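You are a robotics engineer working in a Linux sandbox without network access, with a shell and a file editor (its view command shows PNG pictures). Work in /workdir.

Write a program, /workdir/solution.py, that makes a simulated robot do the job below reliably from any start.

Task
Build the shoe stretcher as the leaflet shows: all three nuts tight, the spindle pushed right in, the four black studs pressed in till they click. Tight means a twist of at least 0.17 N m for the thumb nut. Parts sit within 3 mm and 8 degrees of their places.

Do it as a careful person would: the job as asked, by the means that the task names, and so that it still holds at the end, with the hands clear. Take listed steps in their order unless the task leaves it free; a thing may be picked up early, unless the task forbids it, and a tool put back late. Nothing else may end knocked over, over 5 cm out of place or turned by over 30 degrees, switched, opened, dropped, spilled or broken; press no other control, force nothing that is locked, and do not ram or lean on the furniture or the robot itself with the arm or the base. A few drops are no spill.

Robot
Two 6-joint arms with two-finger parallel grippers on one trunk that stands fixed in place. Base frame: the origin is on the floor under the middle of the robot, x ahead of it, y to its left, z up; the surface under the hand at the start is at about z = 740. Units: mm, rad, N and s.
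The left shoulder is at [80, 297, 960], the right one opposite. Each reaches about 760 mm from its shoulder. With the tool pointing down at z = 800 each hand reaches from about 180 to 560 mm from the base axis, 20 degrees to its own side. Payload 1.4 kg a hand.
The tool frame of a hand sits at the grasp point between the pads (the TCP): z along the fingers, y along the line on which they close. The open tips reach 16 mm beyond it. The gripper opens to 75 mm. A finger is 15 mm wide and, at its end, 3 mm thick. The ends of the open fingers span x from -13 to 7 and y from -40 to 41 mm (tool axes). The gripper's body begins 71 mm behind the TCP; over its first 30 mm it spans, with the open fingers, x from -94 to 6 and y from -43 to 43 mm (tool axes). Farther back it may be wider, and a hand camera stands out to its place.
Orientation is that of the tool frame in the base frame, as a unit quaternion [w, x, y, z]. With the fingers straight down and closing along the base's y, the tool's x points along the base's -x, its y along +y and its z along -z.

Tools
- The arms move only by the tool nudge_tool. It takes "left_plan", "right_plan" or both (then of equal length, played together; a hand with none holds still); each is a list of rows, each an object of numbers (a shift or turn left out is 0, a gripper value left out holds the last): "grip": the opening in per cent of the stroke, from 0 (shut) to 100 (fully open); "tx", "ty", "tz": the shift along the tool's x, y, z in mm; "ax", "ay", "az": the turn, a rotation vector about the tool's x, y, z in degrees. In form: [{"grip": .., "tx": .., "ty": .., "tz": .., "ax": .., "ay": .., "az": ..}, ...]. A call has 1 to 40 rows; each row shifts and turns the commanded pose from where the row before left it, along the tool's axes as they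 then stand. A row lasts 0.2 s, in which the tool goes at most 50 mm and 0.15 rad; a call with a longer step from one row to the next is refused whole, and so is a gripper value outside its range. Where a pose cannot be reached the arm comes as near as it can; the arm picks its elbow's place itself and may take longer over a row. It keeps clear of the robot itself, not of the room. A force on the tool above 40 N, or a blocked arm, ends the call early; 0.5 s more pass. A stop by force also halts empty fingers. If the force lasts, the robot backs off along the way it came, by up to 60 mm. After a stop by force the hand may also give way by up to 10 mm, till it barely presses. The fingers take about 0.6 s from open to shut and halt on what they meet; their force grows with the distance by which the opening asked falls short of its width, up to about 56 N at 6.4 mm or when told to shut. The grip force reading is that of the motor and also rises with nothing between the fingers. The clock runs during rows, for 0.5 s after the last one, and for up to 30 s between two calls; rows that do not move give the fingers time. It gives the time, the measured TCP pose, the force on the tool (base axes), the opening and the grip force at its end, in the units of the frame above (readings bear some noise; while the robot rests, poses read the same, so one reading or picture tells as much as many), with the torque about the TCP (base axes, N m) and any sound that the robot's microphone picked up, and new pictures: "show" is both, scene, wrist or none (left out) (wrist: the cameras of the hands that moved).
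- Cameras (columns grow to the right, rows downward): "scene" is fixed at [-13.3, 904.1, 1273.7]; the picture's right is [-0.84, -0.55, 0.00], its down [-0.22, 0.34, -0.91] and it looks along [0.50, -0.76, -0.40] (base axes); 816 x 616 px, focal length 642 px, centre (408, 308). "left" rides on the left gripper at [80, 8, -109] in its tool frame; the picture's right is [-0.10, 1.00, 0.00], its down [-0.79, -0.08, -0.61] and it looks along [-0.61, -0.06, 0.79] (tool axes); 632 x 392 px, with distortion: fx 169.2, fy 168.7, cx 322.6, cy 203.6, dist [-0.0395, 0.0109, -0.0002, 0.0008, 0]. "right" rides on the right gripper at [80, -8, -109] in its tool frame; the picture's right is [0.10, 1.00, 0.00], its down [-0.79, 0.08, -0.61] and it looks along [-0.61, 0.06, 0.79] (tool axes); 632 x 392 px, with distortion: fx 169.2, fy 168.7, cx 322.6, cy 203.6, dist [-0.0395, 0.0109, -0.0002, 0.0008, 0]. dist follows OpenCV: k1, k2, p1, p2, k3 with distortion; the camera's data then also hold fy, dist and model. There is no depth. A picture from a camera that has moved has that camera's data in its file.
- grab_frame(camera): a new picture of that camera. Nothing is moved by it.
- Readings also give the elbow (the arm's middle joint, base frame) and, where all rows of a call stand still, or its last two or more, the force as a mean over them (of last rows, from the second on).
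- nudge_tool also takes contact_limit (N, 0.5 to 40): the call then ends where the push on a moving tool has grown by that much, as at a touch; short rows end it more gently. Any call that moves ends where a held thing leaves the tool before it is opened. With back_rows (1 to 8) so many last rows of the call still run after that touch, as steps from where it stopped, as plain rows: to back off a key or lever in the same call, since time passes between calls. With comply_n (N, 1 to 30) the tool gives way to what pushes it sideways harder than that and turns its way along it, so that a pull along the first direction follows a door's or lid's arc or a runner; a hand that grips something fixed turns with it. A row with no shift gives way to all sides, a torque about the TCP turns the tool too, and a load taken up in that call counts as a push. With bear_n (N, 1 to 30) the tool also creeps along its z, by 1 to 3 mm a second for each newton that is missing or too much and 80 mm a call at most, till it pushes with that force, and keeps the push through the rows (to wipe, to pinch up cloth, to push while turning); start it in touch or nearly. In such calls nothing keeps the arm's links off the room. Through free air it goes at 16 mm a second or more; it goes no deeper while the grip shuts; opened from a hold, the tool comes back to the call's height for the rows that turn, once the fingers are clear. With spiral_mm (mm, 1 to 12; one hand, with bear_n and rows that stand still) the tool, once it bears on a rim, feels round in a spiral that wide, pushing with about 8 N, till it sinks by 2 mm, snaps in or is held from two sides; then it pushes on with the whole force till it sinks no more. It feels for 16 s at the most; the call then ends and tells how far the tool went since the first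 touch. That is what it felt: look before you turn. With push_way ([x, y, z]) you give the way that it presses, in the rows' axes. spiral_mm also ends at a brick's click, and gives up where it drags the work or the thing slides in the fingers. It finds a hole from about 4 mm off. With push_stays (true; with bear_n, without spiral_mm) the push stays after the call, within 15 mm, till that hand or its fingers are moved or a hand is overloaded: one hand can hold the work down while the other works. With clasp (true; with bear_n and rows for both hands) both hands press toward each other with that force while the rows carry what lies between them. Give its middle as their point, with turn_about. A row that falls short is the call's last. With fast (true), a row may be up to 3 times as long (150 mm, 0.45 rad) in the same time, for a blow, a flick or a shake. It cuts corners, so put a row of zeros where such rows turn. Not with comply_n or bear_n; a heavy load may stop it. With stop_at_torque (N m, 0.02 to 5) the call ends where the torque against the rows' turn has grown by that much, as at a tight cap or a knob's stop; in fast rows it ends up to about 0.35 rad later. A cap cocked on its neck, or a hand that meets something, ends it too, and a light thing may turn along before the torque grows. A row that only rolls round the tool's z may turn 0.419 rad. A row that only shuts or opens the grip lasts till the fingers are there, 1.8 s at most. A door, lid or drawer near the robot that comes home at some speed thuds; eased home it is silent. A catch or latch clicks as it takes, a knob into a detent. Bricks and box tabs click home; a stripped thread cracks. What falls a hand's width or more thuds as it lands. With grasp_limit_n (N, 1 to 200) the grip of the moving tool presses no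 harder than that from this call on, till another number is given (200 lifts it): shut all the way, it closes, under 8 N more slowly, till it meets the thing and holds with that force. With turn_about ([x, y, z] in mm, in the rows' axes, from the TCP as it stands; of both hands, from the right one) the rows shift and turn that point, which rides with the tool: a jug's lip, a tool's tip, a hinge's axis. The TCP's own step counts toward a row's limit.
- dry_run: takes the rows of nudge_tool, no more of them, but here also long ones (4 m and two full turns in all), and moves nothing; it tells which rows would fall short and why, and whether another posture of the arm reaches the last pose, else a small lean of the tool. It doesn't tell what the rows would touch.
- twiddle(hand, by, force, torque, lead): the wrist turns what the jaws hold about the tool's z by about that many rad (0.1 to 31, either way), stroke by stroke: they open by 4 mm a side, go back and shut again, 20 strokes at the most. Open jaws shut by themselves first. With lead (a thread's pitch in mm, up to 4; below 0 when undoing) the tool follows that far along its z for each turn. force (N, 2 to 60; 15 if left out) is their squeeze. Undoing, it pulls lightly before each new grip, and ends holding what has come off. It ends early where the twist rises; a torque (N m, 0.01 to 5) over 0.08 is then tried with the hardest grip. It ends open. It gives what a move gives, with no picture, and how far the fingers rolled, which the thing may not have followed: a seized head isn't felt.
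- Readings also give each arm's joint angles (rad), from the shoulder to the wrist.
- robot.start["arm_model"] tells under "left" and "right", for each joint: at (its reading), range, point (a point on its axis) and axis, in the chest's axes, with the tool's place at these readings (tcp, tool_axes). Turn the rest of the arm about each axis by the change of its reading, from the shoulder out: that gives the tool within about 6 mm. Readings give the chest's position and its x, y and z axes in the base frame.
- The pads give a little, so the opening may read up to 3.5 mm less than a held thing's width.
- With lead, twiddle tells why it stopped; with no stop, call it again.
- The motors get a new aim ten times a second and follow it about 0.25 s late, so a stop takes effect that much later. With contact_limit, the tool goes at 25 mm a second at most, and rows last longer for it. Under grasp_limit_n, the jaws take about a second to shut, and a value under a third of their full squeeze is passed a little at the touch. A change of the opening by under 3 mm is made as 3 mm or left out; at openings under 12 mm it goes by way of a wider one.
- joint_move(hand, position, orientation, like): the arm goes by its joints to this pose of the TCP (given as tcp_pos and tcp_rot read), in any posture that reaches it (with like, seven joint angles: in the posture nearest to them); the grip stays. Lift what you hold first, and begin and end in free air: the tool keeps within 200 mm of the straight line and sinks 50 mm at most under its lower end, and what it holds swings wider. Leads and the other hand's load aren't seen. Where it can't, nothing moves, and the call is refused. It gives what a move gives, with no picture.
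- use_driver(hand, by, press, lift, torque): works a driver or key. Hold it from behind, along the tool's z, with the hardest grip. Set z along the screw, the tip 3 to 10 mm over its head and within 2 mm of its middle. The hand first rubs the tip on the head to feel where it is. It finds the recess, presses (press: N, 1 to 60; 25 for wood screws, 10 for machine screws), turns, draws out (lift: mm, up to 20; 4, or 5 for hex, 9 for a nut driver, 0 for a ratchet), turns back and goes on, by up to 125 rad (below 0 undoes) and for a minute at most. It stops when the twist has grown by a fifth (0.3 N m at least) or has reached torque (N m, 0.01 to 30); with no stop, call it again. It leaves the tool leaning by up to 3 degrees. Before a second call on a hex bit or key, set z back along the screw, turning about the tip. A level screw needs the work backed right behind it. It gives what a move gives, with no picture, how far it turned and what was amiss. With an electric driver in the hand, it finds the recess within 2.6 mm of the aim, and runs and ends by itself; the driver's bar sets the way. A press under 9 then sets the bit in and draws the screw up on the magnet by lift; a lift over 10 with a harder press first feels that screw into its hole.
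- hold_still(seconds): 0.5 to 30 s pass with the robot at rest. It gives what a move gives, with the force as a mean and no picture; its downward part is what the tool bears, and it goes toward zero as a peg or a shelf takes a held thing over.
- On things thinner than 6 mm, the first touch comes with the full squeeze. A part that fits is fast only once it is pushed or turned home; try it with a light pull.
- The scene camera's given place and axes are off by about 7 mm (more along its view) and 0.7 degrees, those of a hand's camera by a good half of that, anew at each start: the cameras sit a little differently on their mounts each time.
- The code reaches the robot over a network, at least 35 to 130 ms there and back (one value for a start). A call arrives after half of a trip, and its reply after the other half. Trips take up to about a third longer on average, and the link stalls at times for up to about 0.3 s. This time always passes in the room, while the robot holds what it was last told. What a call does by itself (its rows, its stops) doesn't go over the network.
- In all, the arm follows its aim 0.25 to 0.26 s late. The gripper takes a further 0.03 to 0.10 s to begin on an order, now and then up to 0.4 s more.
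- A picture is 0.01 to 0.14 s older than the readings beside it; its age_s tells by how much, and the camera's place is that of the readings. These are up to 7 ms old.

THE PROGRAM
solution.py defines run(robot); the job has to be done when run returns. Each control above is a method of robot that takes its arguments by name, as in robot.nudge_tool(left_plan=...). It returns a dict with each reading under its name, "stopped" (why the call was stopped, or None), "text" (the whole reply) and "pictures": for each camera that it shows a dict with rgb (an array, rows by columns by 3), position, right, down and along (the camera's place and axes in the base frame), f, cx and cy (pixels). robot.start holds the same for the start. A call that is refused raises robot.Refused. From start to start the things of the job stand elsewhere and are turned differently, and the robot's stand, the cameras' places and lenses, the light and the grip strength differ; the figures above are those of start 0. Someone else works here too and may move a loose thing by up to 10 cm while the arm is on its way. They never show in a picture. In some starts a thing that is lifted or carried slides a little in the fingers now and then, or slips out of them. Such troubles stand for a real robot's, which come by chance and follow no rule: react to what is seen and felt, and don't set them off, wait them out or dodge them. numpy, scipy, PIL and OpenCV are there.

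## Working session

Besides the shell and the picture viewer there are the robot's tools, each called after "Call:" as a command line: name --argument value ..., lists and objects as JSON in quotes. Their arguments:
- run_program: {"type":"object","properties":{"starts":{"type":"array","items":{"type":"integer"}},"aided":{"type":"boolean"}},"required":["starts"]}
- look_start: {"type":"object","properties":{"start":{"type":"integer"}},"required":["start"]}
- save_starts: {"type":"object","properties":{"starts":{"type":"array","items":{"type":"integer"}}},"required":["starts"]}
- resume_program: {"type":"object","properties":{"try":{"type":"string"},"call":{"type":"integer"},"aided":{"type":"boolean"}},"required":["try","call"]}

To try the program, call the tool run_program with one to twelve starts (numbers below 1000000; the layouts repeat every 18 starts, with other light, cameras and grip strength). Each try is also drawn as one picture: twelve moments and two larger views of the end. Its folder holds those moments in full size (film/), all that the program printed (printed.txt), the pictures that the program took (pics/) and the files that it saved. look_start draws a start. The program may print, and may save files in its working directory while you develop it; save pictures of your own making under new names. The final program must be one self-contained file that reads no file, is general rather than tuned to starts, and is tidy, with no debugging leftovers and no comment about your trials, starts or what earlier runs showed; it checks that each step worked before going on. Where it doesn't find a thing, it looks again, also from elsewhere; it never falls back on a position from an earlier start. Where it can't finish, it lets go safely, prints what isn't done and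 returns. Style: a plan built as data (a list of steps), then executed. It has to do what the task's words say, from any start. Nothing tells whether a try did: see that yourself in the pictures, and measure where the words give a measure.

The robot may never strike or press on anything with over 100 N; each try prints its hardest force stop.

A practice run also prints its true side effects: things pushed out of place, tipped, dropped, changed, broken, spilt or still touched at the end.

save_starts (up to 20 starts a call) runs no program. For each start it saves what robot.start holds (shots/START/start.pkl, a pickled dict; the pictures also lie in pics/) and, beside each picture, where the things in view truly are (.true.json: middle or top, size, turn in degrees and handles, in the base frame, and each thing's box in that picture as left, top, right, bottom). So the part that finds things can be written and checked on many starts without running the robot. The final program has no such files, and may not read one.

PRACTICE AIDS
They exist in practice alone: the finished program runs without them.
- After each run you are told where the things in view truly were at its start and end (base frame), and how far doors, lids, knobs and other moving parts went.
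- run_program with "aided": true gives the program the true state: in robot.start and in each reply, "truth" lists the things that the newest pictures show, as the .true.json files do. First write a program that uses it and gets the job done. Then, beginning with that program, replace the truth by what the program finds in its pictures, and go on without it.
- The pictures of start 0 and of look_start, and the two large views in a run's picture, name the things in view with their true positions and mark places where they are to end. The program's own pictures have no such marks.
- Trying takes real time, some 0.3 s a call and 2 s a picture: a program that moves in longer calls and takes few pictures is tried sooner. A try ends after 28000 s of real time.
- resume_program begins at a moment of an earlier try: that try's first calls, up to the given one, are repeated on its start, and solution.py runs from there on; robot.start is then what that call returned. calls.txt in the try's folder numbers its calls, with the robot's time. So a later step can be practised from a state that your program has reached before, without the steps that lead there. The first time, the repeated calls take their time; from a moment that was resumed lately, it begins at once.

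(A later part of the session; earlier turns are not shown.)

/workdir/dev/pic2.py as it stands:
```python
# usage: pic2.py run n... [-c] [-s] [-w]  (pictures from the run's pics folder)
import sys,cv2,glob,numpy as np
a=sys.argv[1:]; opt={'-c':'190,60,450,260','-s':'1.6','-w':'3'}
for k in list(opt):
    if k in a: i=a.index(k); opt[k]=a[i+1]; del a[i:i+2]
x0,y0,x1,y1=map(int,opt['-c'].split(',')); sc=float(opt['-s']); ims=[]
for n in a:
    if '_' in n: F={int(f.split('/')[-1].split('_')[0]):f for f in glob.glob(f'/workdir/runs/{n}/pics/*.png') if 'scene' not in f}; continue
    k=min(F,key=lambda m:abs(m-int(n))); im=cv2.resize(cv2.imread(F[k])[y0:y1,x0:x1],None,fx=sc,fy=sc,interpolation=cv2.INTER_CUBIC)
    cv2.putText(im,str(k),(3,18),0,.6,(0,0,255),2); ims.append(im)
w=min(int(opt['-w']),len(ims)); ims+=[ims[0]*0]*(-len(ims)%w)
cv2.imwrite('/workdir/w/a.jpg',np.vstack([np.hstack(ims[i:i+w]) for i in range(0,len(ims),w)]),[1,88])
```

View /workdir/w/a.jpg

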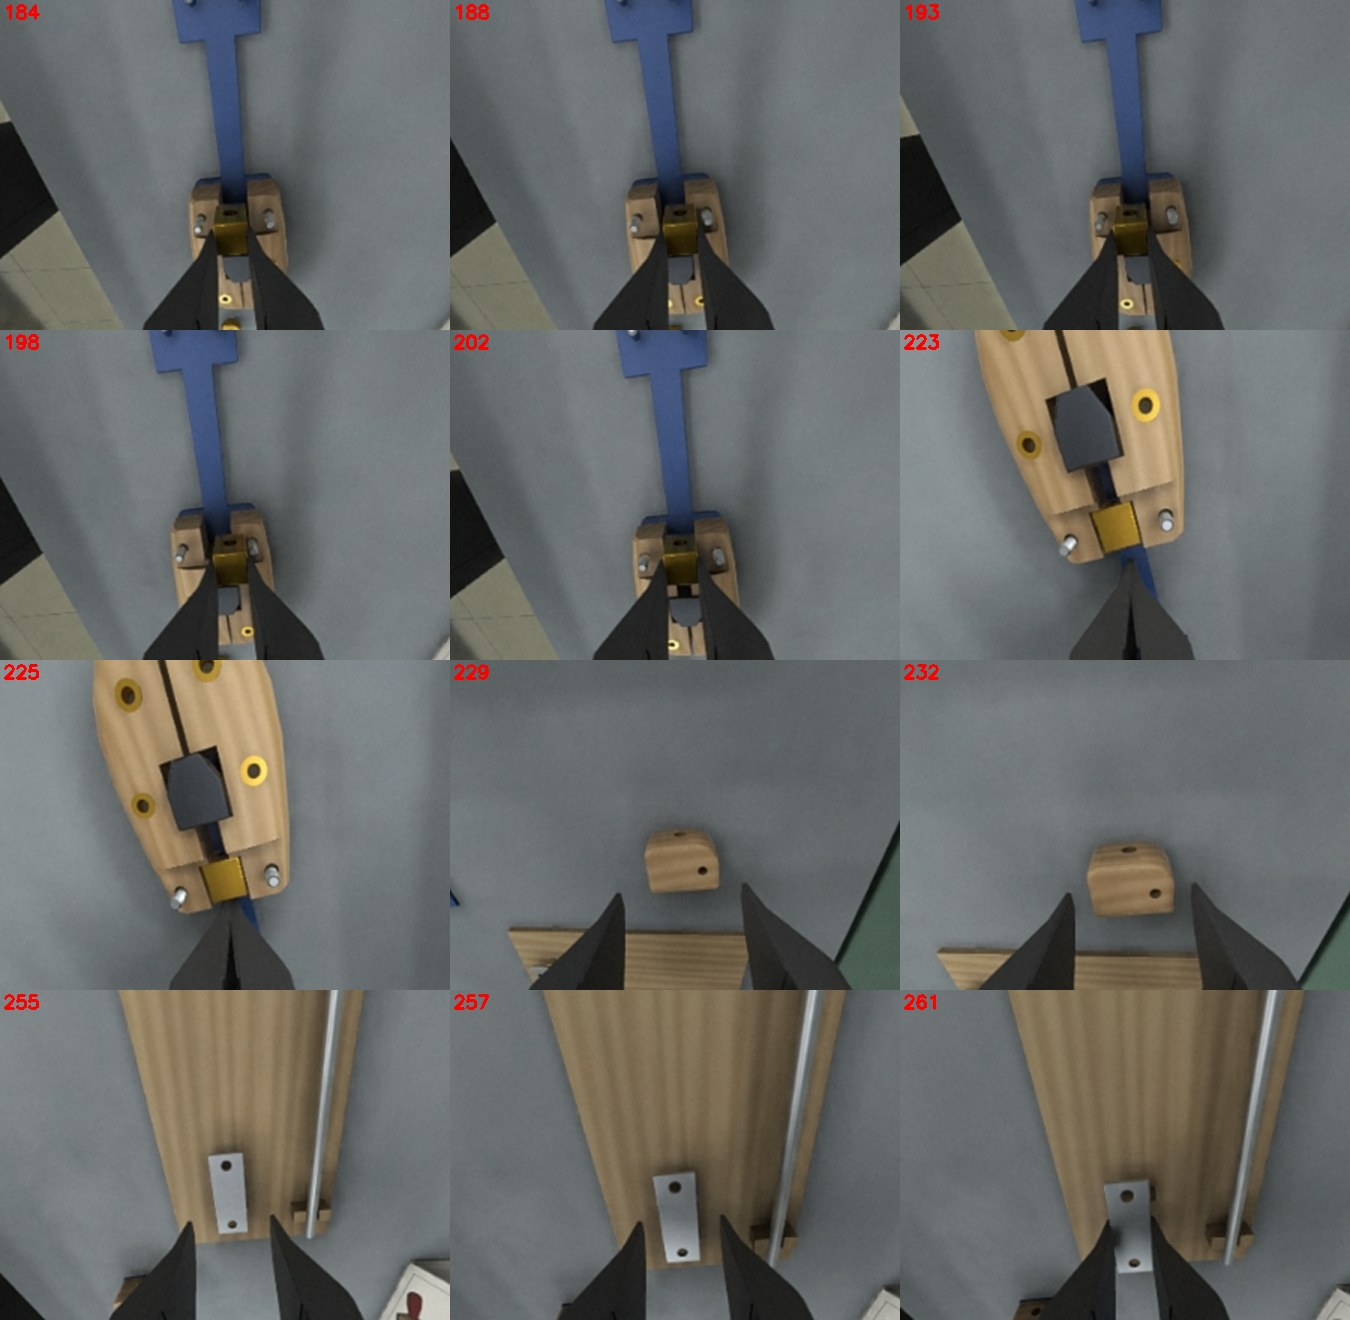

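```bash
cd /workdir; export OMP_NUM_THREADS=1 OPENBLAS_NUM_THREADS=1; python dev/pic2.py 036_start208 520 522 526 533 535 538 540 544 548 603 612 667 -c 130,0,510,280 -s 1.15 -w 3; cp w/a.jpg w/b.jpg; python dev/pic2.py 036_start208 677 681 697 700 716 737 -c 200,40,440,240 -s 1.8 -w 3
```

```text
(no output)
```

View /workdir/w/b.jpg

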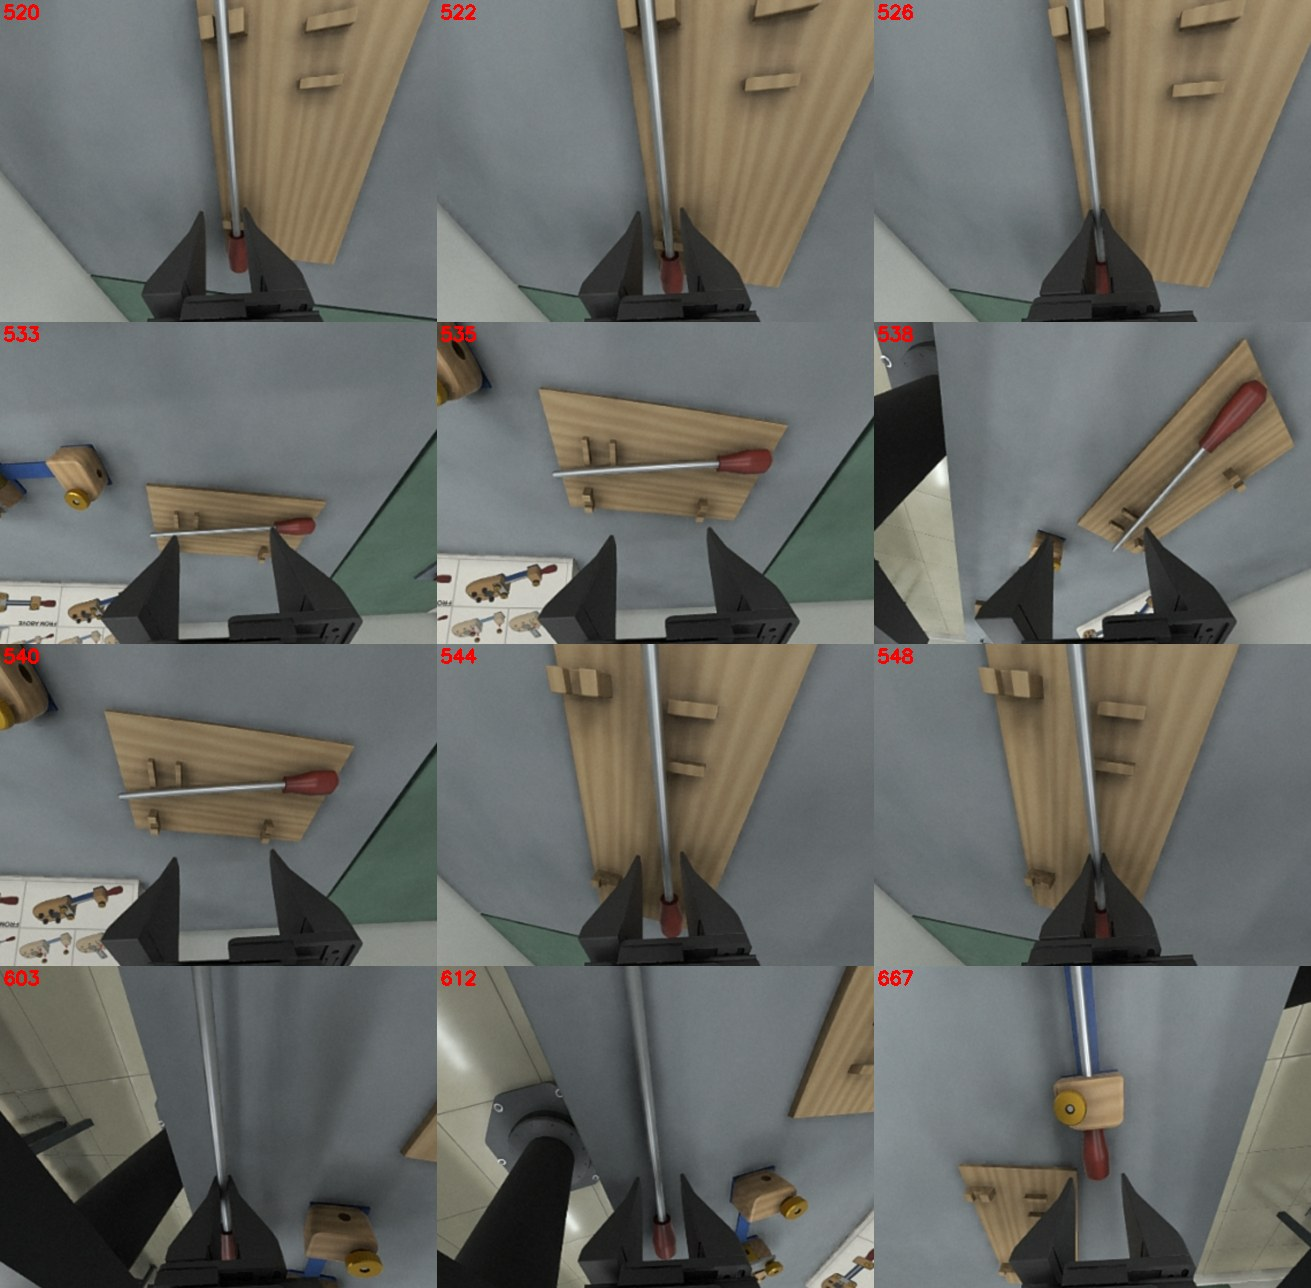

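View /workdir/w/a.jpg

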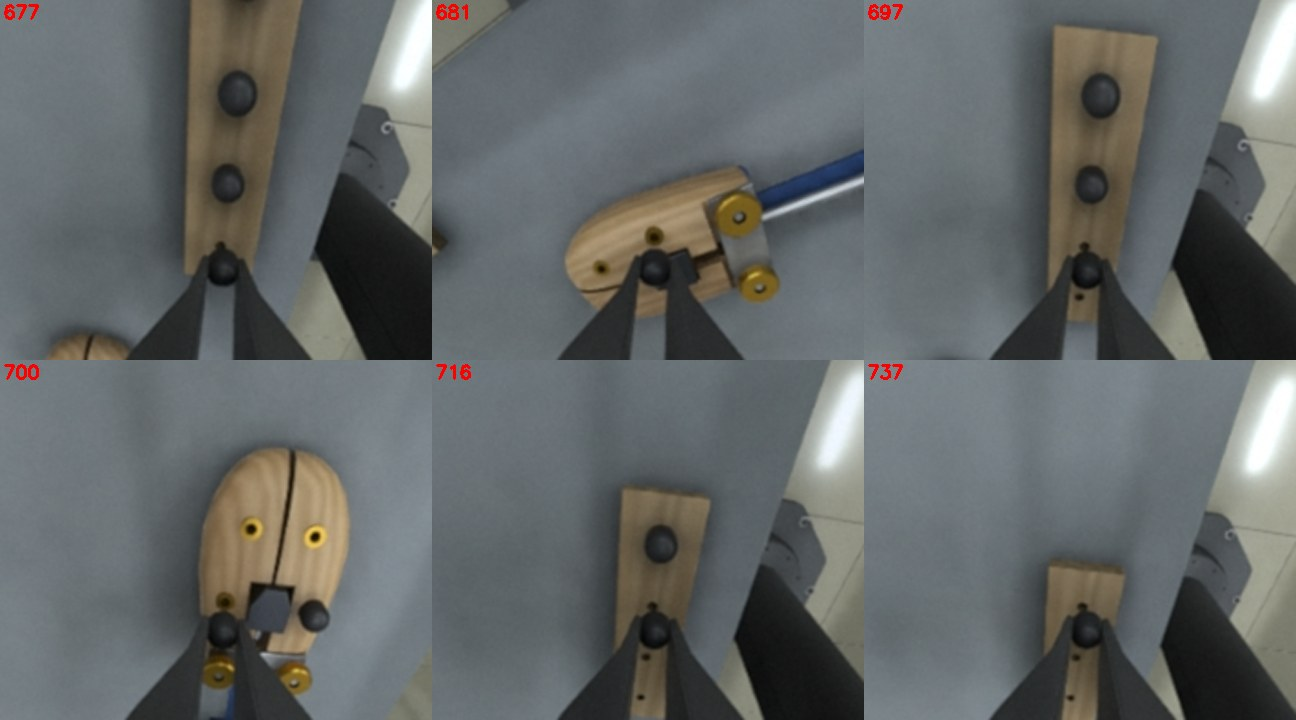

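```bash
cd /workdir; cmp solution.py w/final_v2.py && echo same
```

```text
same
```

Call:
run_program --starts '[212,213,214,215,216,217,218,219,220,221,222,223]'

```text
start 212: the program ran to its end; ended at 1136 s after 633 calls; force stops 0; side effects: none; picture: runs/037_start212/film.png
truly, at the start (base frame, mm): stretcher frame middle [339.0, 54.0, 766.0], turned 114.0 degrees; left toe block middle [659.0, -290.0, 758.0], turned -61.0 degrees; right toe block middle [484.0, -362.0, 758.0], turned -73.0 degrees; brass bearing middle [446.0, -41.0, 755.0], turned 40.0 degrees; wedge middle [393.0, 250.0, 760.0], turned -128.0 degrees; heel block middle [440.0, -159.0, 757.0], turned -147.0 degrees; link plate middle [498.0, 209.0, 760.0], turned -15.0 degrees; spindle middle [579.0, 268.0, 764.0], turned -105.0 degrees; pressure stud middle [345.0, -198.0, 758.0], turned -117.0 degrees; pressure stud middle [329.0, -230.0, 758.0], turned -117.0 degrees; pressure stud middle [313.0, -262.0, 758.0], turned -117.0 degrees; pressure stud middle [297.0, -294.0, 758.0], turned -117.0 degrees; thumb nut middle [412.0, -240.0, 747.0], turned -40.0 degrees; thumb nut middle [517.0, -259.0, 747.0], turned -30.0 degrees; thumb nut middle [372.0, -427.0, 747.0], turned -98.0 degrees; plug block middle [321.0, -246.0, 747.0], turned -117.0 degrees
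truly, at the end (base frame, mm): stretcher frame middle [337.0, 17.0, 766.0], turned -96.0 degrees; left toe block middle [351.0, -65.0, 762.0], turned -96.0 degrees; right toe block middle [308.0, -61.0, 762.0], turned -95.0 degrees; brass bearing middle [334.0, -10.0, 759.0], turned 84.0 degrees; wedge middle [329.0, -55.0, 764.0], turned -96.0 degrees; heel block middle [346.0, 108.0, 761.0], turned -95.0 degrees; link plate middle [334.0, -10.0, 777.0], turned 84.0 degrees; spindle middle [342.0, 62.0, 758.0], turned -96.0 degrees; pressure stud middle [305.0, -53.0, 783.0], turned 159.0 degrees; pressure stud middle [355.0, -58.0, 783.0], turned 130.0 degrees; pressure stud middle [310.0, -94.0, 779.0], turned 144.0 degrees; pressure stud middle [342.0, -97.0, 779.0], turned 145.0 degrees; thumb nut middle [310.0, -8.0, 786.0], turned -125.0 degrees; thumb nut middle [358.0, -13.0, 786.0], turned 125.0 degrees; thumb nut middle [360.0, 105.0, 785.0], turned 58.0 degrees; plug block middle [318.0, -248.0, 747.0], turned -117.0 degrees
Done: look over the table.
Done: lay the frame.
Done: fit the right toe block.
Done: fit the left toe block.
Done: fit the wedge.
Done: fit the bearing.
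Done: slide the bearing home.
Done: fit the heel block.
Done: fit the link plate.
Done: tighten the right nut.
Done: tighten the left nut.
Done: tighten the heel nut.
Done: push the spindle in.
Done: press the rear stud into the right toe block.
Done: press the rear stud into the left toe block.
Done: press the front stud into the right toe block.
Done: press the front stud into the left toe block.

start 213: the program ran to its end; ended at 1238 s after 696 calls; force stops 0; side effects: none; picture: runs/037_start213/film.png
truly, at the start (base frame, mm): stretcher frame middle [243.0, -5.0, 766.0], turned 91.0 degrees; left toe block middle [560.0, -98.0, 758.0], turned -89.0 degrees; right toe block middle [453.0, -248.0, 758.0], turned -97.0 degrees; brass bearing middle [522.0, 131.0, 755.0], turned 155.0 degrees; wedge middle [363.0, 43.0, 760.0], turned -15.0 degrees; heel block middle [413.0, 120.0, 757.0], turned 177.0 degrees; link plate middle [504.0, 271.0, 760.0], turned -9.0 degrees; spindle middle [576.0, 340.0, 764.0], turned -99.0 degrees; pressure stud middle [379.0, -232.0, 758.0], turned -90.0 degrees; pressure stud middle [378.0, -268.0, 758.0], turned -90.0 degrees; pressure stud middle [378.0, -304.0, 758.0], turned -90.0 degrees; pressure stud middle [378.0, -340.0, 758.0], turned -90.0 degrees; thumb nut middle [372.0, -26.0, 747.0], turned -65.0 degrees; thumb nut middle [263.0, -194.0, 747.0], turned 120.0 degrees; thumb nut middle [310.0, -193.0, 747.0], turned -103.0 degrees; plug block middle [378.0, -286.0, 747.0], turned -90.0 degrees
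truly, at the end (base frame, mm): stretcher frame middle [303.0, 7.0, 766.0], turned -86.0 degrees; left toe block middle [331.0, -71.0, 762.0], turned -86.0 degrees; right toe block middle [288.0, -74.0, 762.0], turned -85.0 degrees; brass bearing middle [306.0, -20.0, 759.0], turned 94.0 degrees; wedge middle [309.0, -64.0, 764.0], turned -86.0 degrees; heel block middle [296.0, 99.0, 761.0], turned -86.0 degrees; link plate middle [305.0, -19.0, 777.0], turned 94.0 degrees; spindle middle [300.0, 53.0, 758.0], turned -86.0 degrees; pressure stud middle [284.0, -66.0, 783.0], turned -71.0 degrees; pressure stud middle [334.0, -63.0, 783.0], turned 154.0 degrees; pressure stud middle [296.0, -106.0, 779.0], turned -86.0 degrees; pressure stud middle [328.0, -103.0, 779.0], turned 124.0 degrees; thumb nut middle [310.0, 98.0, 785.0], turned -174.0 degrees; thumb nut middle [329.0, -18.0, 786.0], turned 82.0 degrees; thumb nut middle [281.0, -21.0, 786.0], turned 157.0 degrees; plug block middle [372.0, -286.0, 747.0], turned -92.0 degrees
Done: look over the table.
Done: lay the frame.
Done: fit the right toe block.
Done: fit the left toe block.
Done: fit the wedge.
Done: fit the bearing.
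Done: slide the bearing home.
Done: fit the heel block.
Done: fit the link plate.
Done: tighten the right nut.
Done: tighten the left nut.
Done: tighten the heel nut.
Done: push the spindle in.
Done: press the rear stud into the right toe block.
Done: press the rear stud into the left toe block.
Done: press the front stud into the right toe block.
Done: press the front stud into the left toe block.

start 214: the program ran to its end; ended at 1200 s after 634 calls; force stops 0; side effects: none; picture: runs/037_start214/film.png
truly, at the start (base frame, mm): stretcher frame middle [459.0, 90.0, 766.0], turned 93.0 degrees; left toe block middle [602.0, -234.0, 758.0], turned -75.0 degrees; right toe block middle [512.0, -218.0, 758.0], turned -94.0 degrees; brass bearing middle [305.0, 73.0, 755.0], turned -159.0 degrees; wedge middle [289.0, 358.0, 760.0], turned -129.0 degrees; heel block middle [363.0, 264.0, 757.0], turned -7.0 degrees; link plate middle [525.0, 283.0, 760.0], turned 20.0 degrees; spindle middle [556.0, 379.0, 764.0], turned -70.0 degrees; pressure stud middle [294.0, -161.0, 758.0], turned -90.0 degrees; pressure stud middle [294.0, -197.0, 758.0], turned -90.0 degrees; pressure stud middle [294.0, -233.0, 758.0], turned -90.0 degrees; pressure stud middle [294.0, -269.0, 758.0], turned -90.0 degrees; thumb nut middle [348.0, -124.0, 747.0], turned -39.0 degrees; thumb nut middle [382.0, -181.0, 747.0], turned 106.0 degrees; thumb nut middle [496.0, -372.0, 747.0], turned -173.0 degrees; black plug middle [312.0, -548.0, 746.0], turned -90.0 degrees
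truly, at the end (base frame, mm): stretcher frame middle [402.0, 69.0, 766.0], turned -80.0 degrees; left toe block middle [438.0, -7.0, 762.0], turned -80.0 degrees; right toe block middle [395.0, -14.0, 762.0], turned -80.0 degrees; brass bearing middle [408.0, 42.0, 759.0], turned 99.0 degrees; wedge middle [415.0, -2.0, 764.0], turned -81.0 degrees; heel block middle [386.0, 159.0, 761.0], turned -80.0 degrees; link plate middle [406.0, 42.0, 777.0], turned 100.0 degrees; spindle middle [394.0, 114.0, 758.0], turned -80.0 degrees; pressure stud middle [390.0, -7.0, 783.0], turned 175.0 degrees; pressure stud middle [440.0, 2.0, 783.0], turned -20.0 degrees; pressure stud middle [406.0, -45.0, 779.0], turned -170.0 degrees; pressure stud middle [438.0, -39.0, 779.0], turned 145.0 degrees; thumb nut middle [383.0, 38.0, 786.0], turned -127.0 degrees; thumb nut middle [430.0, 46.0, 786.0], turned 53.0 degrees; thumb nut middle [399.0, 159.0, 785.0], turned -108.0 degrees; plug block middle [292.0, -216.0, 747.0], turned -90.0 degrees
Done: look over the table.
Done: lay the frame.
Done: fit the right toe block.
Done: fit the left toe block.
Done: fit the wedge.
Done: fit the bearing.
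Done: slide the bearing home.
Done: fit the heel block.
Done: fit the link plate.
Done: tighten the right nut.
Done: tighten the left nut.
Done: tighten the heel nut.
Done: push the spindle in.
Done: press the rear stud into the right toe block.
Done: press the rear stud into the left toe block.
Done: press the front stud into the right toe block.
Done: press the front stud into the left toe block.

start 215: the program ran to its end; ended at 1065 s after 584 calls; force stops 0; side effects: none; picture: runs/037_start215/film.png
truly, at the start (base frame, mm): stretcher frame middle [427.0, 1.0, 766.0], turned 24.0 degrees; left toe block middle [607.0, -265.0, 758.0], turned -107.0 degrees; right toe block middle [491.0, -349.0, 758.0], turned -91.0 degrees; brass bearing middle [299.0, 217.0, 755.0], turned 163.0 degrees; wedge middle [348.0, 223.0, 760.0], turned 73.0 degrees; heel block middle [275.0, 129.0, 757.0], turned 161.0 degrees; link plate middle [512.0, 160.0, 760.0], turned 11.0 degrees; spindle middle [556.0, 250.0, 764.0], turned -79.0 degrees; pressure stud middle [290.0, -169.0, 758.0], turned -82.0 degrees; pressure stud middle [295.0, -205.0, 758.0], turned -82.0 degrees; pressure stud middle [300.0, -240.0, 758.0], turned -82.0 degrees; pressure stud middle [305.0, -276.0, 758.0], turned -82.0 degrees; thumb nut middle [466.0, -201.0, 747.0], turned -96.0 degrees; thumb nut middle [361.0, -195.0, 747.0], turned 145.0 degrees; thumb nut middle [415.0, -336.0, 747.0], turned -41.0 degrees; plug block middle [298.0, -222.0, 747.0], turned -82.0 degrees
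truly, at the end (base frame, mm): stretcher frame middle [379.0, 22.0, 766.0], turned -81.0 degrees; left toe block middle [412.0, -55.0, 762.0], turned -81.0 degrees; right toe block middle [370.0, -61.0, 762.0], turned -82.0 degrees; brass bearing middle [383.0, -5.0, 759.0], turned 98.0 degrees; wedge middle [390.0, -50.0, 764.0], turned -82.0 degrees; heel block middle [365.0, 113.0, 761.0], turned -81.0 degrees; link plate middle [382.0, -5.0, 777.0], turned 99.0 degrees; spindle middle [372.0, 67.0, 758.0], turned -81.0 degrees; pressure stud middle [365.0, -54.0, 783.0], turned -52.0 degrees; pressure stud middle [415.0, -46.0, 783.0], turned -52.0 degrees; pressure stud middle [380.0, -92.0, 779.0], turned 129.0 degrees; pressure stud middle [412.0, -87.0, 779.0], turned 113.0 degrees; thumb nut middle [407.0, -1.0, 786.0], turned 10.0 degrees; thumb nut middle [359.0, -8.0, 786.0], turned 116.0 degrees; thumb nut middle [379.0, 113.0, 785.0], turned 155.0 degrees; plug block middle [295.0, -224.0, 747.0], turned -81.0 degrees
Done: look over the table.
Done: lay the frame.
Done: fit the right toe block.
Done: fit the left toe block.
Done: fit the wedge.
Done: fit the bearing.
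Done: slide the bearing home.
Done: fit the heel block.
Done: fit the link plate.
Done: tighten the right nut.
Done: tighten the left nut.
Done: tighten the heel nut.
Done: push the spindle in.
Done: press the rear stud into the right toe block.
Done: press the rear stud into the left toe block.
Done: press the front stud into the right toe block.
Done: press the front stud into the left toe block.

start 216: the program ran to its end; ended at 1216 s after 674 calls; force stops 0; side effects: none; picture: runs/037_start216/film.png
truly, at the start (base frame, mm): stretcher frame middle [473.0, 122.0, 766.0], turned -100.0 degrees; left toe block middle [648.0, -169.0, 758.0], turned -105.0 degrees; right toe block middle [549.0, -120.0, 758.0], turned -106.0 degrees; brass bearing middle [715.0, 503.0, 755.0], turned -21.0 degrees; wedge middle [409.0, 319.0, 760.0], turned 163.0 degrees; heel block middle [480.0, 387.0, 757.0], turned -124.0 degrees; link plate middle [592.0, 283.0, 760.0], turned -3.0 degrees; spindle middle [658.0, 359.0, 764.0], turned -93.0 degrees; pressure stud middle [334.0, -91.0, 758.0], turned -90.0 degrees; pressure stud middle [334.0, -127.0, 758.0], turned -90.0 degrees; pressure stud middle [334.0, -163.0, 758.0], turned -90.0 degrees; pressure stud middle [334.0, -199.0, 758.0], turned -90.0 degrees; thumb nut middle [424.0, -143.0, 747.0], turned 97.0 degrees; thumb nut middle [421.0, -74.0, 747.0], turned 131.0 degrees; thumb nut middle [477.0, -318.0, 747.0], turned -124.0 degrees; black plug middle [362.0, -498.0, 746.0], turned -90.0 degrees
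truly, at the end (base frame, mm): stretcher frame middle [363.0, 128.0, 766.0], turned -89.0 degrees; left toe block middle [385.0, 48.0, 762.0], turned -89.0 degrees; right toe block middle [343.0, 47.0, 762.0], turned -89.0 degrees; brass bearing middle [363.0, 101.0, 759.0], turned -89.0 degrees; wedge middle [364.0, 56.0, 764.0], turned -89.0 degrees; heel block middle [361.0, 220.0, 761.0], turned -89.0 degrees; link plate middle [363.0, 102.0, 777.0], turned -89.0 degrees; spindle middle [361.0, 175.0, 758.0], turned -89.0 degrees; pressure stud middle [339.0, 55.0, 783.0], turned 136.0 degrees; pressure stud middle [388.0, 56.0, 783.0], turned -44.0 degrees; pressure stud middle [349.0, 15.0, 779.0], turned 136.0 degrees; pressure stud middle [380.0, 16.0, 779.0], turned 167.0 degrees; thumb nut middle [387.0, 102.0, 786.0], turned -173.0 degrees; thumb nut middle [339.0, 101.0, 786.0], turned 59.0 degrees; thumb nut middle [375.0, 218.0, 785.0], turned 75.0 degrees; plug block middle [330.0, -148.0, 747.0], turned -90.0 degrees
Done: look over the table.
Done: lay the frame.
Done: fit the right toe block.
Done: fit the left toe block.
Done: fit the wedge.
Done: fit the bearing.
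Done: slide the bearing home.
Done: fit the heel block.
Done: fit the link plate.
Done: tighten the right nut.
Done: tighten the left nut.
Done: tighten the heel nut.
Done: push the spindle in.
Done: press the rear stud into the right toe block.
Done: press the rear stud into the left toe block.
Done: press the front stud into the right toe block.
Done: press the front stud into the left toe block.

start 217: the program ran to its end; ended at 1247 s after 746 calls; force stops 0; side effects: none; picture: runs/037_start217/film.png
truly, at the start (base frame, mm): stretcher frame middle [328.0, 138.0, 766.0], turned -178.0 degrees; left toe block middle [563.0, -359.0, 758.0], turned -82.0 degrees; right toe block middle [448.0, -304.0, 758.0], turned -87.0 degrees; brass bearing middle [370.0, 43.0, 755.0], turned -62.0 degrees; wedge middle [283.0, 206.0, 760.0], turned 104.0 degrees; heel block middle [458.0, -39.0, 757.0], turned -155.0 degrees; link plate middle [528.0, 137.0, 760.0], turned 8.0 degrees; spindle middle [577.0, 224.0, 764.0], turned -82.0 degrees; pressure stud middle [237.0, -305.0, 758.0], turned -85.0 degrees; pressure stud middle [241.0, -340.0, 758.0], turned -85.0 degrees; pressure stud middle [244.0, -376.0, 758.0], turned -85.0 degrees; pressure stud middle [247.0, -412.0, 758.0], turned -85.0 degrees; thumb nut middle [348.0, -224.0, 747.0], turned -131.0 degrees; thumb nut middle [278.0, -235.0, 747.0], turned -63.0 degrees; thumb nut middle [380.0, -408.0, 747.0], turned -80.0 degrees; plug block middle [242.0, -358.0, 747.0], turned -85.0 degrees
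truly, at the end (base frame, mm): stretcher frame middle [284.0, -5.0, 766.0], turned -88.0 degrees; left toe block middle [308.0, -85.0, 762.0], turned -88.0 degrees; right toe block middle [265.0, -86.0, 762.0], turned -88.0 degrees; brass bearing middle [285.0, -32.0, 759.0], turned -88.0 degrees; wedge middle [287.0, -77.0, 764.0], turned -88.0 degrees; heel block middle [281.0, 87.0, 761.0], turned -89.0 degrees; link plate middle [285.0, -32.0, 777.0], turned 91.0 degrees; spindle middle [283.0, 41.0, 758.0], turned -88.0 degrees; pressure stud middle [262.0, -78.0, 783.0], turned 75.0 degrees; pressure stud middle [311.0, -77.0, 783.0], turned -72.0 degrees; pressure stud middle [272.0, -118.0, 779.0], turned 107.0 degrees; pressure stud middle [304.0, -117.0, 779.0], turned -46.0 degrees; thumb nut middle [309.0, -31.0, 786.0], turned 78.0 degrees; thumb nut middle [261.0, -33.0, 786.0], turned -174.0 degrees; thumb nut middle [295.0, 86.0, 785.0], turned 29.0 degrees; plug block middle [240.0, -358.0, 747.0], turned -86.0 degrees
Done: look over the table.
Done: lay the frame.
Done: fit the right toe block.
Done: fit the left toe block.
Done: fit the wedge.
Done: fit the bearing.
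Done: slide the bearing home.
Done: fit the heel block.
Done: fit the link plate.
Done: tighten the right nut.
Done: tighten the left nut.
Done: tighten the heel nut.
Done: push the spindle in.
Done: press the rear stud into the right toe block.
Done: press the rear stud into the left toe block.
Done: press the front stud into the right toe block.
Done: press the front stud into the left toe block.

start 218: the program ran to its end; ended at 1029 s after 578 calls; force stops 0; side effects: none; picture: runs/037_start218/film.png
truly, at the start (base frame, mm): stretcher frame middle [317.0, -83.0, 766.0], turned -145.0 degrees; left toe block middle [466.0, -279.0, 758.0], turned -94.0 degrees; right toe block middle [398.0, -293.0, 758.0], turned -94.0 degrees; brass bearing middle [231.0, 43.0, 755.0], turned -143.0 degrees; wedge middle [252.0, 250.0, 760.0], turned 16.0 degrees; heel block middle [307.0, 354.0, 757.0], turned -64.0 degrees; link plate middle [412.0, 89.0, 760.0], turned 7.0 degrees; spindle middle [463.0, 175.0, 764.0], turned -83.0 degrees; pressure stud middle [199.0, -232.0, 758.0], turned -66.0 degrees; pressure stud middle [214.0, -265.0, 758.0], turned -66.0 degrees; pressure stud middle [228.0, -298.0, 758.0], turned -66.0 degrees; pressure stud middle [243.0, -330.0, 758.0], turned -66.0 degrees; thumb nut middle [329.0, -205.0, 747.0], turned -92.0 degrees; thumb nut middle [337.0, -253.0, 747.0], turned -27.0 degrees; thumb nut middle [332.0, -363.0, 747.0], turned -6.0 degrees; spindle board middle [420.0, 161.0, 753.0], turned -83.0 degrees
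truly, at the end (base frame, mm): stretcher frame middle [313.0, -21.0, 766.0], turned -78.0 degrees; left toe block middle [350.0, -95.0, 762.0], turned -78.0 degrees; right toe block middle [308.0, -104.0, 762.0], turned -78.0 degrees; brass bearing middle [318.0, -48.0, 759.0], turned -79.0 degrees; wedge middle [327.0, -91.0, 764.0], turned -78.0 degrees; heel block middle [294.0, 69.0, 761.0], turned -78.0 degrees; link plate middle [318.0, -47.0, 777.0], turned 101.0 degrees; spindle middle [303.0, 24.0, 758.0], turned -78.0 degrees; pressure stud middle [303.0, -97.0, 783.0], turned 12.0 degrees; pressure stud middle [352.0, -87.0, 783.0], turned 26.0 degrees; pressure stud middle [321.0, -134.0, 779.0], turned -18.0 degrees; pressure stud middle [351.0, -128.0, 779.0], turned -33.0 degrees; thumb nut middle [295.0, -52.0, 786.0], turned -154.0 degrees; thumb nut middle [342.0, -42.0, 786.0], turned -110.0 degrees; thumb nut middle [308.0, 70.0, 785.0], turned -80.0 degrees; plug block middle [219.0, -281.0, 747.0], turned -66.0 degrees
Done: look over the table.
Done: lay the frame.
Done: fit the right toe block.
Done: fit the left toe block.
Done: fit the wedge.
Done: fit the bearing.
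Done: slide the bearing home.
Done: fit the heel block.
Done: fit the link plate.
Done: tighten the right nut.
Done: tighten the left nut.
Done: tighten the heel nut.
Done: push the spindle in.
Done: press the rear stud into the right toe block.
Done: press the rear stud into the left toe block.
Done: press the front stud into the right toe block.
Done: press the front stud into the left toe block.

start 219: the program ran to its end; ended at 1153 s after 597 calls; force stops 0; side effects: none; picture: runs/037_start219/film.png
truly, at the start (base frame, mm): stretcher frame middle [490.0, -87.0, 766.0], turned 83.0 degrees; left toe block middle [539.0, -315.0, 758.0], turned -98.0 degrees; right toe block middle [444.0, -319.0, 758.0], turned -85.0 degrees; brass bearing middle [610.0, 103.0, 755.0], turned -146.0 degrees; wedge middle [355.0, 139.0, 760.0], turned 167.0 degrees; heel block middle [254.0, -126.0, 757.0], turned -125.0 degrees; link plate middle [511.0, 202.0, 760.0], turned 8.0 degrees; spindle middle [560.0, 289.0, 764.0], turned -82.0 degrees; pressure stud middle [244.0, -221.0, 758.0], turned -83.0 degrees; pressure stud middle [248.0, -256.0, 758.0], turned -83.0 degrees; pressure stud middle [252.0, -292.0, 758.0], turned -83.0 degrees; pressure stud middle [257.0, -328.0, 758.0], turned -83.0 degrees; thumb nut middle [416.0, -94.0, 747.0], turned -160.0 degrees; thumb nut middle [356.0, -281.0, 747.0], turned 121.0 degrees; thumb nut middle [360.0, -331.0, 747.0], turned -148.0 degrees; plug block middle [250.0, -274.0, 747.0], turned -83.0 degrees
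truly, at the end (base frame, mm): stretcher frame middle [354.0, -36.0, 766.0], turned -91.0 degrees; left toe block middle [375.0, -117.0, 762.0], turned -90.0 degrees; right toe block middle [332.0, -116.0, 762.0], turned -90.0 degrees; brass bearing middle [354.0, -63.0, 759.0], turned 89.0 degrees; wedge middle [354.0, -108.0, 764.0], turned -90.0 degrees; heel block middle [355.0, 56.0, 761.0], turned -91.0 degrees; link plate middle [355.0, -62.0, 777.0], turned 89.0 degrees; spindle middle [355.0, 10.0, 758.0], turned -90.0 degrees; pressure stud middle [329.0, -108.0, 783.0], turned 59.0 degrees; pressure stud middle [378.0, -109.0, 783.0], turned 75.0 degrees; pressure stud middle [338.0, -148.0, 779.0], turned 96.0 degrees; pressure stud middle [369.0, -149.0, 779.0], turned -81.0 degrees; thumb nut middle [330.0, -63.0, 786.0], turned -169.0 degrees; thumb nut middle [378.0, -63.0, 786.0], turned 153.0 degrees; thumb nut middle [369.0, 54.0, 785.0], turned -35.0 degrees; plug block middle [249.0, -274.0, 747.0], turned -83.0 degrees
Done: look over the table.
Done: lay the frame.
Done: fit the right toe block.
Done: fit the left toe block.
Done: fit the wedge.
Done: fit the bearing.
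Done: slide the bearing home.
Done: fit the heel block.
Done: fit the link plate.
Done: tighten the right nut.
Done: tighten the left nut.
Done: tighten the heel nut.
Done: push the spindle in.
Done: press the rear stud into the right toe block.
Done: press the rear stud into the left toe block.
Done: press the front stud into the right toe block.
Done: press the front stud into the left toe block.

start 220: the program ran to its end; ended at 998 s after 567 calls; force stops 0; side effects: none; picture: runs/037_start220/film.png
truly, at the start (base frame, mm): stretcher frame middle [455.0, -56.0, 766.0], turned -8.0 degrees; left toe block middle [612.0, -354.0, 758.0], turned -127.0 degrees; right toe block middle [500.0, -205.0, 758.0], turned -104.0 degrees; brass bearing middle [316.0, 305.0, 755.0], turned -38.0 degrees; wedge middle [427.0, 73.0, 760.0], turned 17.0 degrees; heel block middle [419.0, 398.0, 757.0], turned 160.0 degrees; link plate middle [560.0, 147.0, 760.0], turned 9.0 degrees; spindle middle [608.0, 235.0, 764.0], turned -81.0 degrees; pressure stud middle [298.0, -223.0, 758.0], turned -95.0 degrees; pressure stud middle [295.0, -259.0, 758.0], turned -95.0 degrees; pressure stud middle [292.0, -295.0, 758.0], turned -95.0 degrees; pressure stud middle [288.0, -330.0, 758.0], turned -95.0 degrees; thumb nut middle [422.0, -211.0, 747.0], turned -46.0 degrees; thumb nut middle [366.0, -246.0, 747.0], turned 168.0 degrees; thumb nut middle [356.0, -339.0, 747.0], turned 147.0 degrees; black plug middle [312.0, -648.0, 746.0], turned -90.0 degrees
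truly, at the end (base frame, mm): stretcher frame middle [321.0, 3.0, 766.0], turned -92.0 degrees; left toe block middle [341.0, -78.0, 762.0], turned -91.0 degrees; right toe block middle [298.0, -77.0, 762.0], turned -91.0 degrees; brass bearing middle [320.0, -25.0, 759.0], turned -91.0 degrees; wedge middle [320.0, -69.0, 764.0], turned -92.0 degrees; heel block middle [324.0, 94.0, 761.0], turned -91.0 degrees; link plate middle [320.0, -24.0, 777.0], turned 88.0 degrees; spindle middle [323.0, 48.0, 758.0], turned -91.0 degrees; pressure stud middle [295.0, -69.0, 783.0], turned 133.0 degrees; pressure stud middle [345.0, -70.0, 783.0], turned -136.0 degrees; pressure stud middle [303.0, -109.0, 779.0], turned -151.0 degrees; pressure stud middle [335.0, -110.0, 779.0], turned -136.0 degrees; thumb nut middle [297.0, -24.0, 786.0], turned -107.0 degrees; thumb nut middle [345.0, -25.0, 786.0], turned -101.0 degrees; thumb nut middle [337.0, 92.0, 785.0], turned -91.0 degrees; plug block middle [292.0, -277.0, 747.0], turned -96.0 degrees
Done: look over the table.
Done: lay the frame.
Done: fit the right toe block.
Done: fit the left toe block.
Done: fit the wedge.
Done: fit the bearing.
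Done: slide the bearing home.
Done: fit the heel block.
Done: fit the link plate.
Done: tighten the right nut.
Done: tighten the left nut.
Done: tighten the heel nut.
Done: push the spindle in.
Done: press the rear stud into the right toe block.
Done: press the rear stud into the left toe block.
Done: press the front stud into the right toe block.
Done: press the front stud into the left toe block.

start 221: the program ran to its end; ended at 1128 s after 621 calls; force stops 0; side effects: none; picture: runs/037_start221/film.png
truly, at the start (base frame, mm): stretcher frame middle [557.0, -126.0, 766.0], turned 47.0 degrees; left toe block middle [616.0, -358.0, 758.0], turned -94.0 degrees; right toe block middle [498.0, -361.0, 758.0], turned -107.0 degrees; brass bearing middle [653.0, 147.0, 755.0], turned -141.0 degrees; wedge middle [683.0, 309.0, 760.0], turned 178.0 degrees; heel block middle [317.0, 33.0, 757.0], turned -33.0 degrees; link plate middle [526.0, 125.0, 760.0], turned 0.0 degrees; spindle middle [586.0, 204.0, 764.0], turned -90.0 degrees; pressure stud middle [340.0, -242.0, 758.0], turned -91.0 degrees; pressure stud middle [339.0, -278.0, 758.0], turned -91.0 degrees; pressure stud middle [339.0, -314.0, 758.0], turned -91.0 degrees; pressure stud middle [338.0, -350.0, 758.0], turned -91.0 degrees; thumb nut middle [315.0, -129.0, 747.0], turned -78.0 degrees; thumb nut middle [521.0, -261.0, 747.0], turned -80.0 degrees; thumb nut middle [397.0, -379.0, 747.0], turned -102.0 degrees; black plug middle [312.0, -648.0, 746.0], turned -90.0 degrees
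truly, at the end (base frame, mm): stretcher frame middle [400.0, 9.0, 766.0], turned -94.0 degrees; left toe block middle [416.0, -72.0, 762.0], turned -94.0 degrees; right toe block middle [374.0, -70.0, 762.0], turned -93.0 degrees; brass bearing middle [398.0, -18.0, 759.0], turned 87.0 degrees; wedge middle [395.0, -62.0, 764.0], turned -94.0 degrees; heel block middle [406.0, 101.0, 761.0], turned -94.0 degrees; link plate middle [399.0, -17.0, 777.0], turned 86.0 degrees; spindle middle [403.0, 55.0, 758.0], turned -94.0 degrees; pressure stud middle [371.0, -62.0, 783.0], turned 130.0 degrees; pressure stud middle [420.0, -64.0, 783.0], turned 132.0 degrees; pressure stud middle [377.0, -102.0, 779.0], turned -79.0 degrees; pressure stud middle [409.0, -104.0, 779.0], turned -49.0 degrees; thumb nut middle [375.0, -16.0, 786.0], turned -80.0 degrees; thumb nut middle [423.0, -19.0, 786.0], turned -54.0 degrees; thumb nut middle [420.0, 98.0, 785.0], turned 52.0 degrees; plug block middle [337.0, -296.0, 747.0], turned -91.0 degrees
Done: look over the table.
Done: lay the frame.
Done: fit the right toe block.
Done: fit the left toe block.
Done: fit the wedge.
Done: fit the bearing.
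Done: slide the bearing home.
Done: fit the heel block.
Done: fit the link plate.
Done: tighten the right nut.
Done: tighten the left nut.
Done: tighten the heel nut.
Done: push the spindle in.
Done: press the rear stud into the right toe block.
Done: press the rear stud into the left toe block.
Done: press the front stud into the right toe block.
Done: press the front stud into the left toe block.

start 222: the program ran to its end; ended at 1133 s after 648 calls; force stops 0; side effects: none; picture: runs/037_start222/film.png
truly, at the start (base frame, mm): stretcher frame middle [461.0, 3.0, 766.0], turned 123.0 degrees; left toe block middle [561.0, -212.0, 758.0], turned -68.0 degrees; right toe block middle [426.0, -194.0, 758.0], turned -77.0 degrees; brass bearing middle [318.0, 16.0, 755.0], turned 46.0 degrees; wedge middle [283.0, 298.0, 760.0], turned 121.0 degrees; heel block middle [364.0, 222.0, 757.0], turned 110.0 degrees; link plate middle [502.0, 293.0, 760.0], turned 8.0 degrees; spindle middle [552.0, 379.0, 764.0], turned -82.0 degrees; pressure stud middle [242.0, -156.0, 758.0], turned -94.0 degrees; pressure stud middle [240.0, -192.0, 758.0], turned -94.0 degrees; pressure stud middle [238.0, -228.0, 758.0], turned -94.0 degrees; pressure stud middle [235.0, -264.0, 758.0], turned -94.0 degrees; thumb nut middle [254.0, -78.0, 747.0], turned -112.0 degrees; thumb nut middle [352.0, -148.0, 747.0], turned -157.0 degrees; thumb nut middle [469.0, -382.0, 747.0], turned 157.0 degrees; black plug middle [262.0, -548.0, 746.0], turned -90.0 degrees
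truly, at the end (base frame, mm): stretcher frame middle [395.0, 61.0, 766.0], turned -76.0 degrees; left toe block middle [435.0, -11.0, 762.0], turned -76.0 degrees; right toe block middle [393.0, -22.0, 762.0], turned -76.0 degrees; brass bearing middle [401.0, 35.0, 759.0], turned -76.0 degrees; wedge middle [412.0, -9.0, 764.0], turned -76.0 degrees; heel block middle [373.0, 151.0, 761.0], turned -76.0 degrees; link plate middle [401.0, 35.0, 777.0], turned 104.0 degrees; spindle middle [384.0, 106.0, 758.0], turned -76.0 degrees; pressure stud middle [388.0, -15.0, 783.0], turned 134.0 degrees; pressure stud middle [437.0, -3.0, 783.0], turned -91.0 degrees; pressure stud middle [406.0, -52.0, 779.0], turned 163.0 degrees; pressure stud middle [438.0, -44.0, 779.0], turned -90.0 degrees; thumb nut middle [378.0, 29.0, 786.0], turned -40.0 degrees; thumb nut middle [425.0, 41.0, 786.0], turned 140.0 degrees; thumb nut middle [386.0, 152.0, 785.0], turned 149.0 degrees; plug block middle [238.0, -210.0, 747.0], turned -94.0 degrees
Done: look over the table.
Done: lay the frame.
Done: fit the right toe block.
Done: fit the left toe block.
Done: fit the wedge.
Done: fit the bearing.
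Done: slide the bearing home.
Done: fit the heel block.
Done: fit the link plate.
Done: tighten the right nut.
Done: tighten the left nut.
Done: tighten the heel nut.
Done: push the spindle in.
Done: press the rear stud into the right toe block.
Done: press the rear stud into the left toe block.
Done: press the front stud into the right toe block.
Done: press the front stud into the left toe block.

start 223: the program ran to its end; ended at 1128 s after 616 calls; force stops 0; side effects: none; picture: runs/037_start223/film.png
truly, at the start (base frame, mm): stretcher frame middle [461.0, -177.0, 766.0], turned -177.0 degrees; left toe block middle [657.0, -302.0, 758.0], turned -91.0 degrees; right toe block middle [565.0, -386.0, 758.0], turned -87.0 degrees; brass bearing middle [763.0, 200.0, 755.0], turned -20.0 degrees; wedge middle [385.0, 340.0, 760.0], turned 176.0 degrees; heel block middle [561.0, -92.0, 757.0], turned 165.0 degrees; link plate middle [496.0, 68.0, 760.0], turned 9.0 degrees; spindle middle [544.0, 156.0, 764.0], turned -81.0 degrees; pressure stud middle [376.0, -353.0, 758.0], turned -90.0 degrees; pressure stud middle [375.0, -389.0, 758.0], turned -90.0 degrees; pressure stud middle [375.0, -425.0, 758.0], turned -90.0 degrees; pressure stud middle [375.0, -461.0, 758.0], turned -90.0 degrees; thumb nut middle [538.0, -283.0, 747.0], turned -149.0 degrees; thumb nut middle [371.0, -242.0, 747.0], turned -93.0 degrees; thumb nut middle [479.0, -417.0, 747.0], turned -117.0 degrees; plug block middle [375.0, -407.0, 747.0], turned -90.0 degrees
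truly, at the end (base frame, mm): stretcher frame middle [373.0, -29.0, 766.0], turned -83.0 degrees; left toe block middle [404.0, -106.0, 762.0], turned -83.0 degrees; right toe block middle [361.0, -111.0, 762.0], turned -83.0 degrees; brass bearing middle [376.0, -55.0, 759.0], turned 96.0 degrees; wedge middle [381.0, -100.0, 764.0], turned -83.0 degrees; heel block middle [362.0, 62.0, 761.0], turned -84.0 degrees; link plate middle [376.0, -56.0, 777.0], turned 96.0 degrees; spindle middle [368.0, 16.0, 758.0], turned -83.0 degrees; pressure stud middle [356.0, -103.0, 783.0], turned -98.0 degrees; pressure stud middle [406.0, -97.0, 783.0], turned -98.0 degrees; pressure stud middle [370.0, -142.0, 779.0], turned 36.0 degrees; pressure stud middle [402.0, -138.0, 779.0], turned -8.0 degrees; thumb nut middle [400.0, -53.0, 786.0], turned 41.0 degrees; thumb nut middle [352.0, -59.0, 786.0], turned -119.0 degrees; thumb nut middle [376.0, 62.0, 785.0], turned -164.0 degrees; plug block middle [372.0, -407.0, 747.0], turned -90.0 degrees
Done: look over the table.
Done: lay the frame.
Done: fit the right toe block.
Done: fit the left toe block.
Done: fit the wedge.
Done: fit the bearing.
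Done: slide the bearing home.
Done: fit the heel block.
Done: fit the link plate.
Done: tighten the right nut.
Done: tighten the left nut.
Done: tighten the heel nut.
Done: push the spindle in.
Done: press the rear stud into the right toe block.
Done: press the rear stud into the left toe block.
Done: press the front stud into the right toe block.
Done: press the front stud into the left toe block.
```

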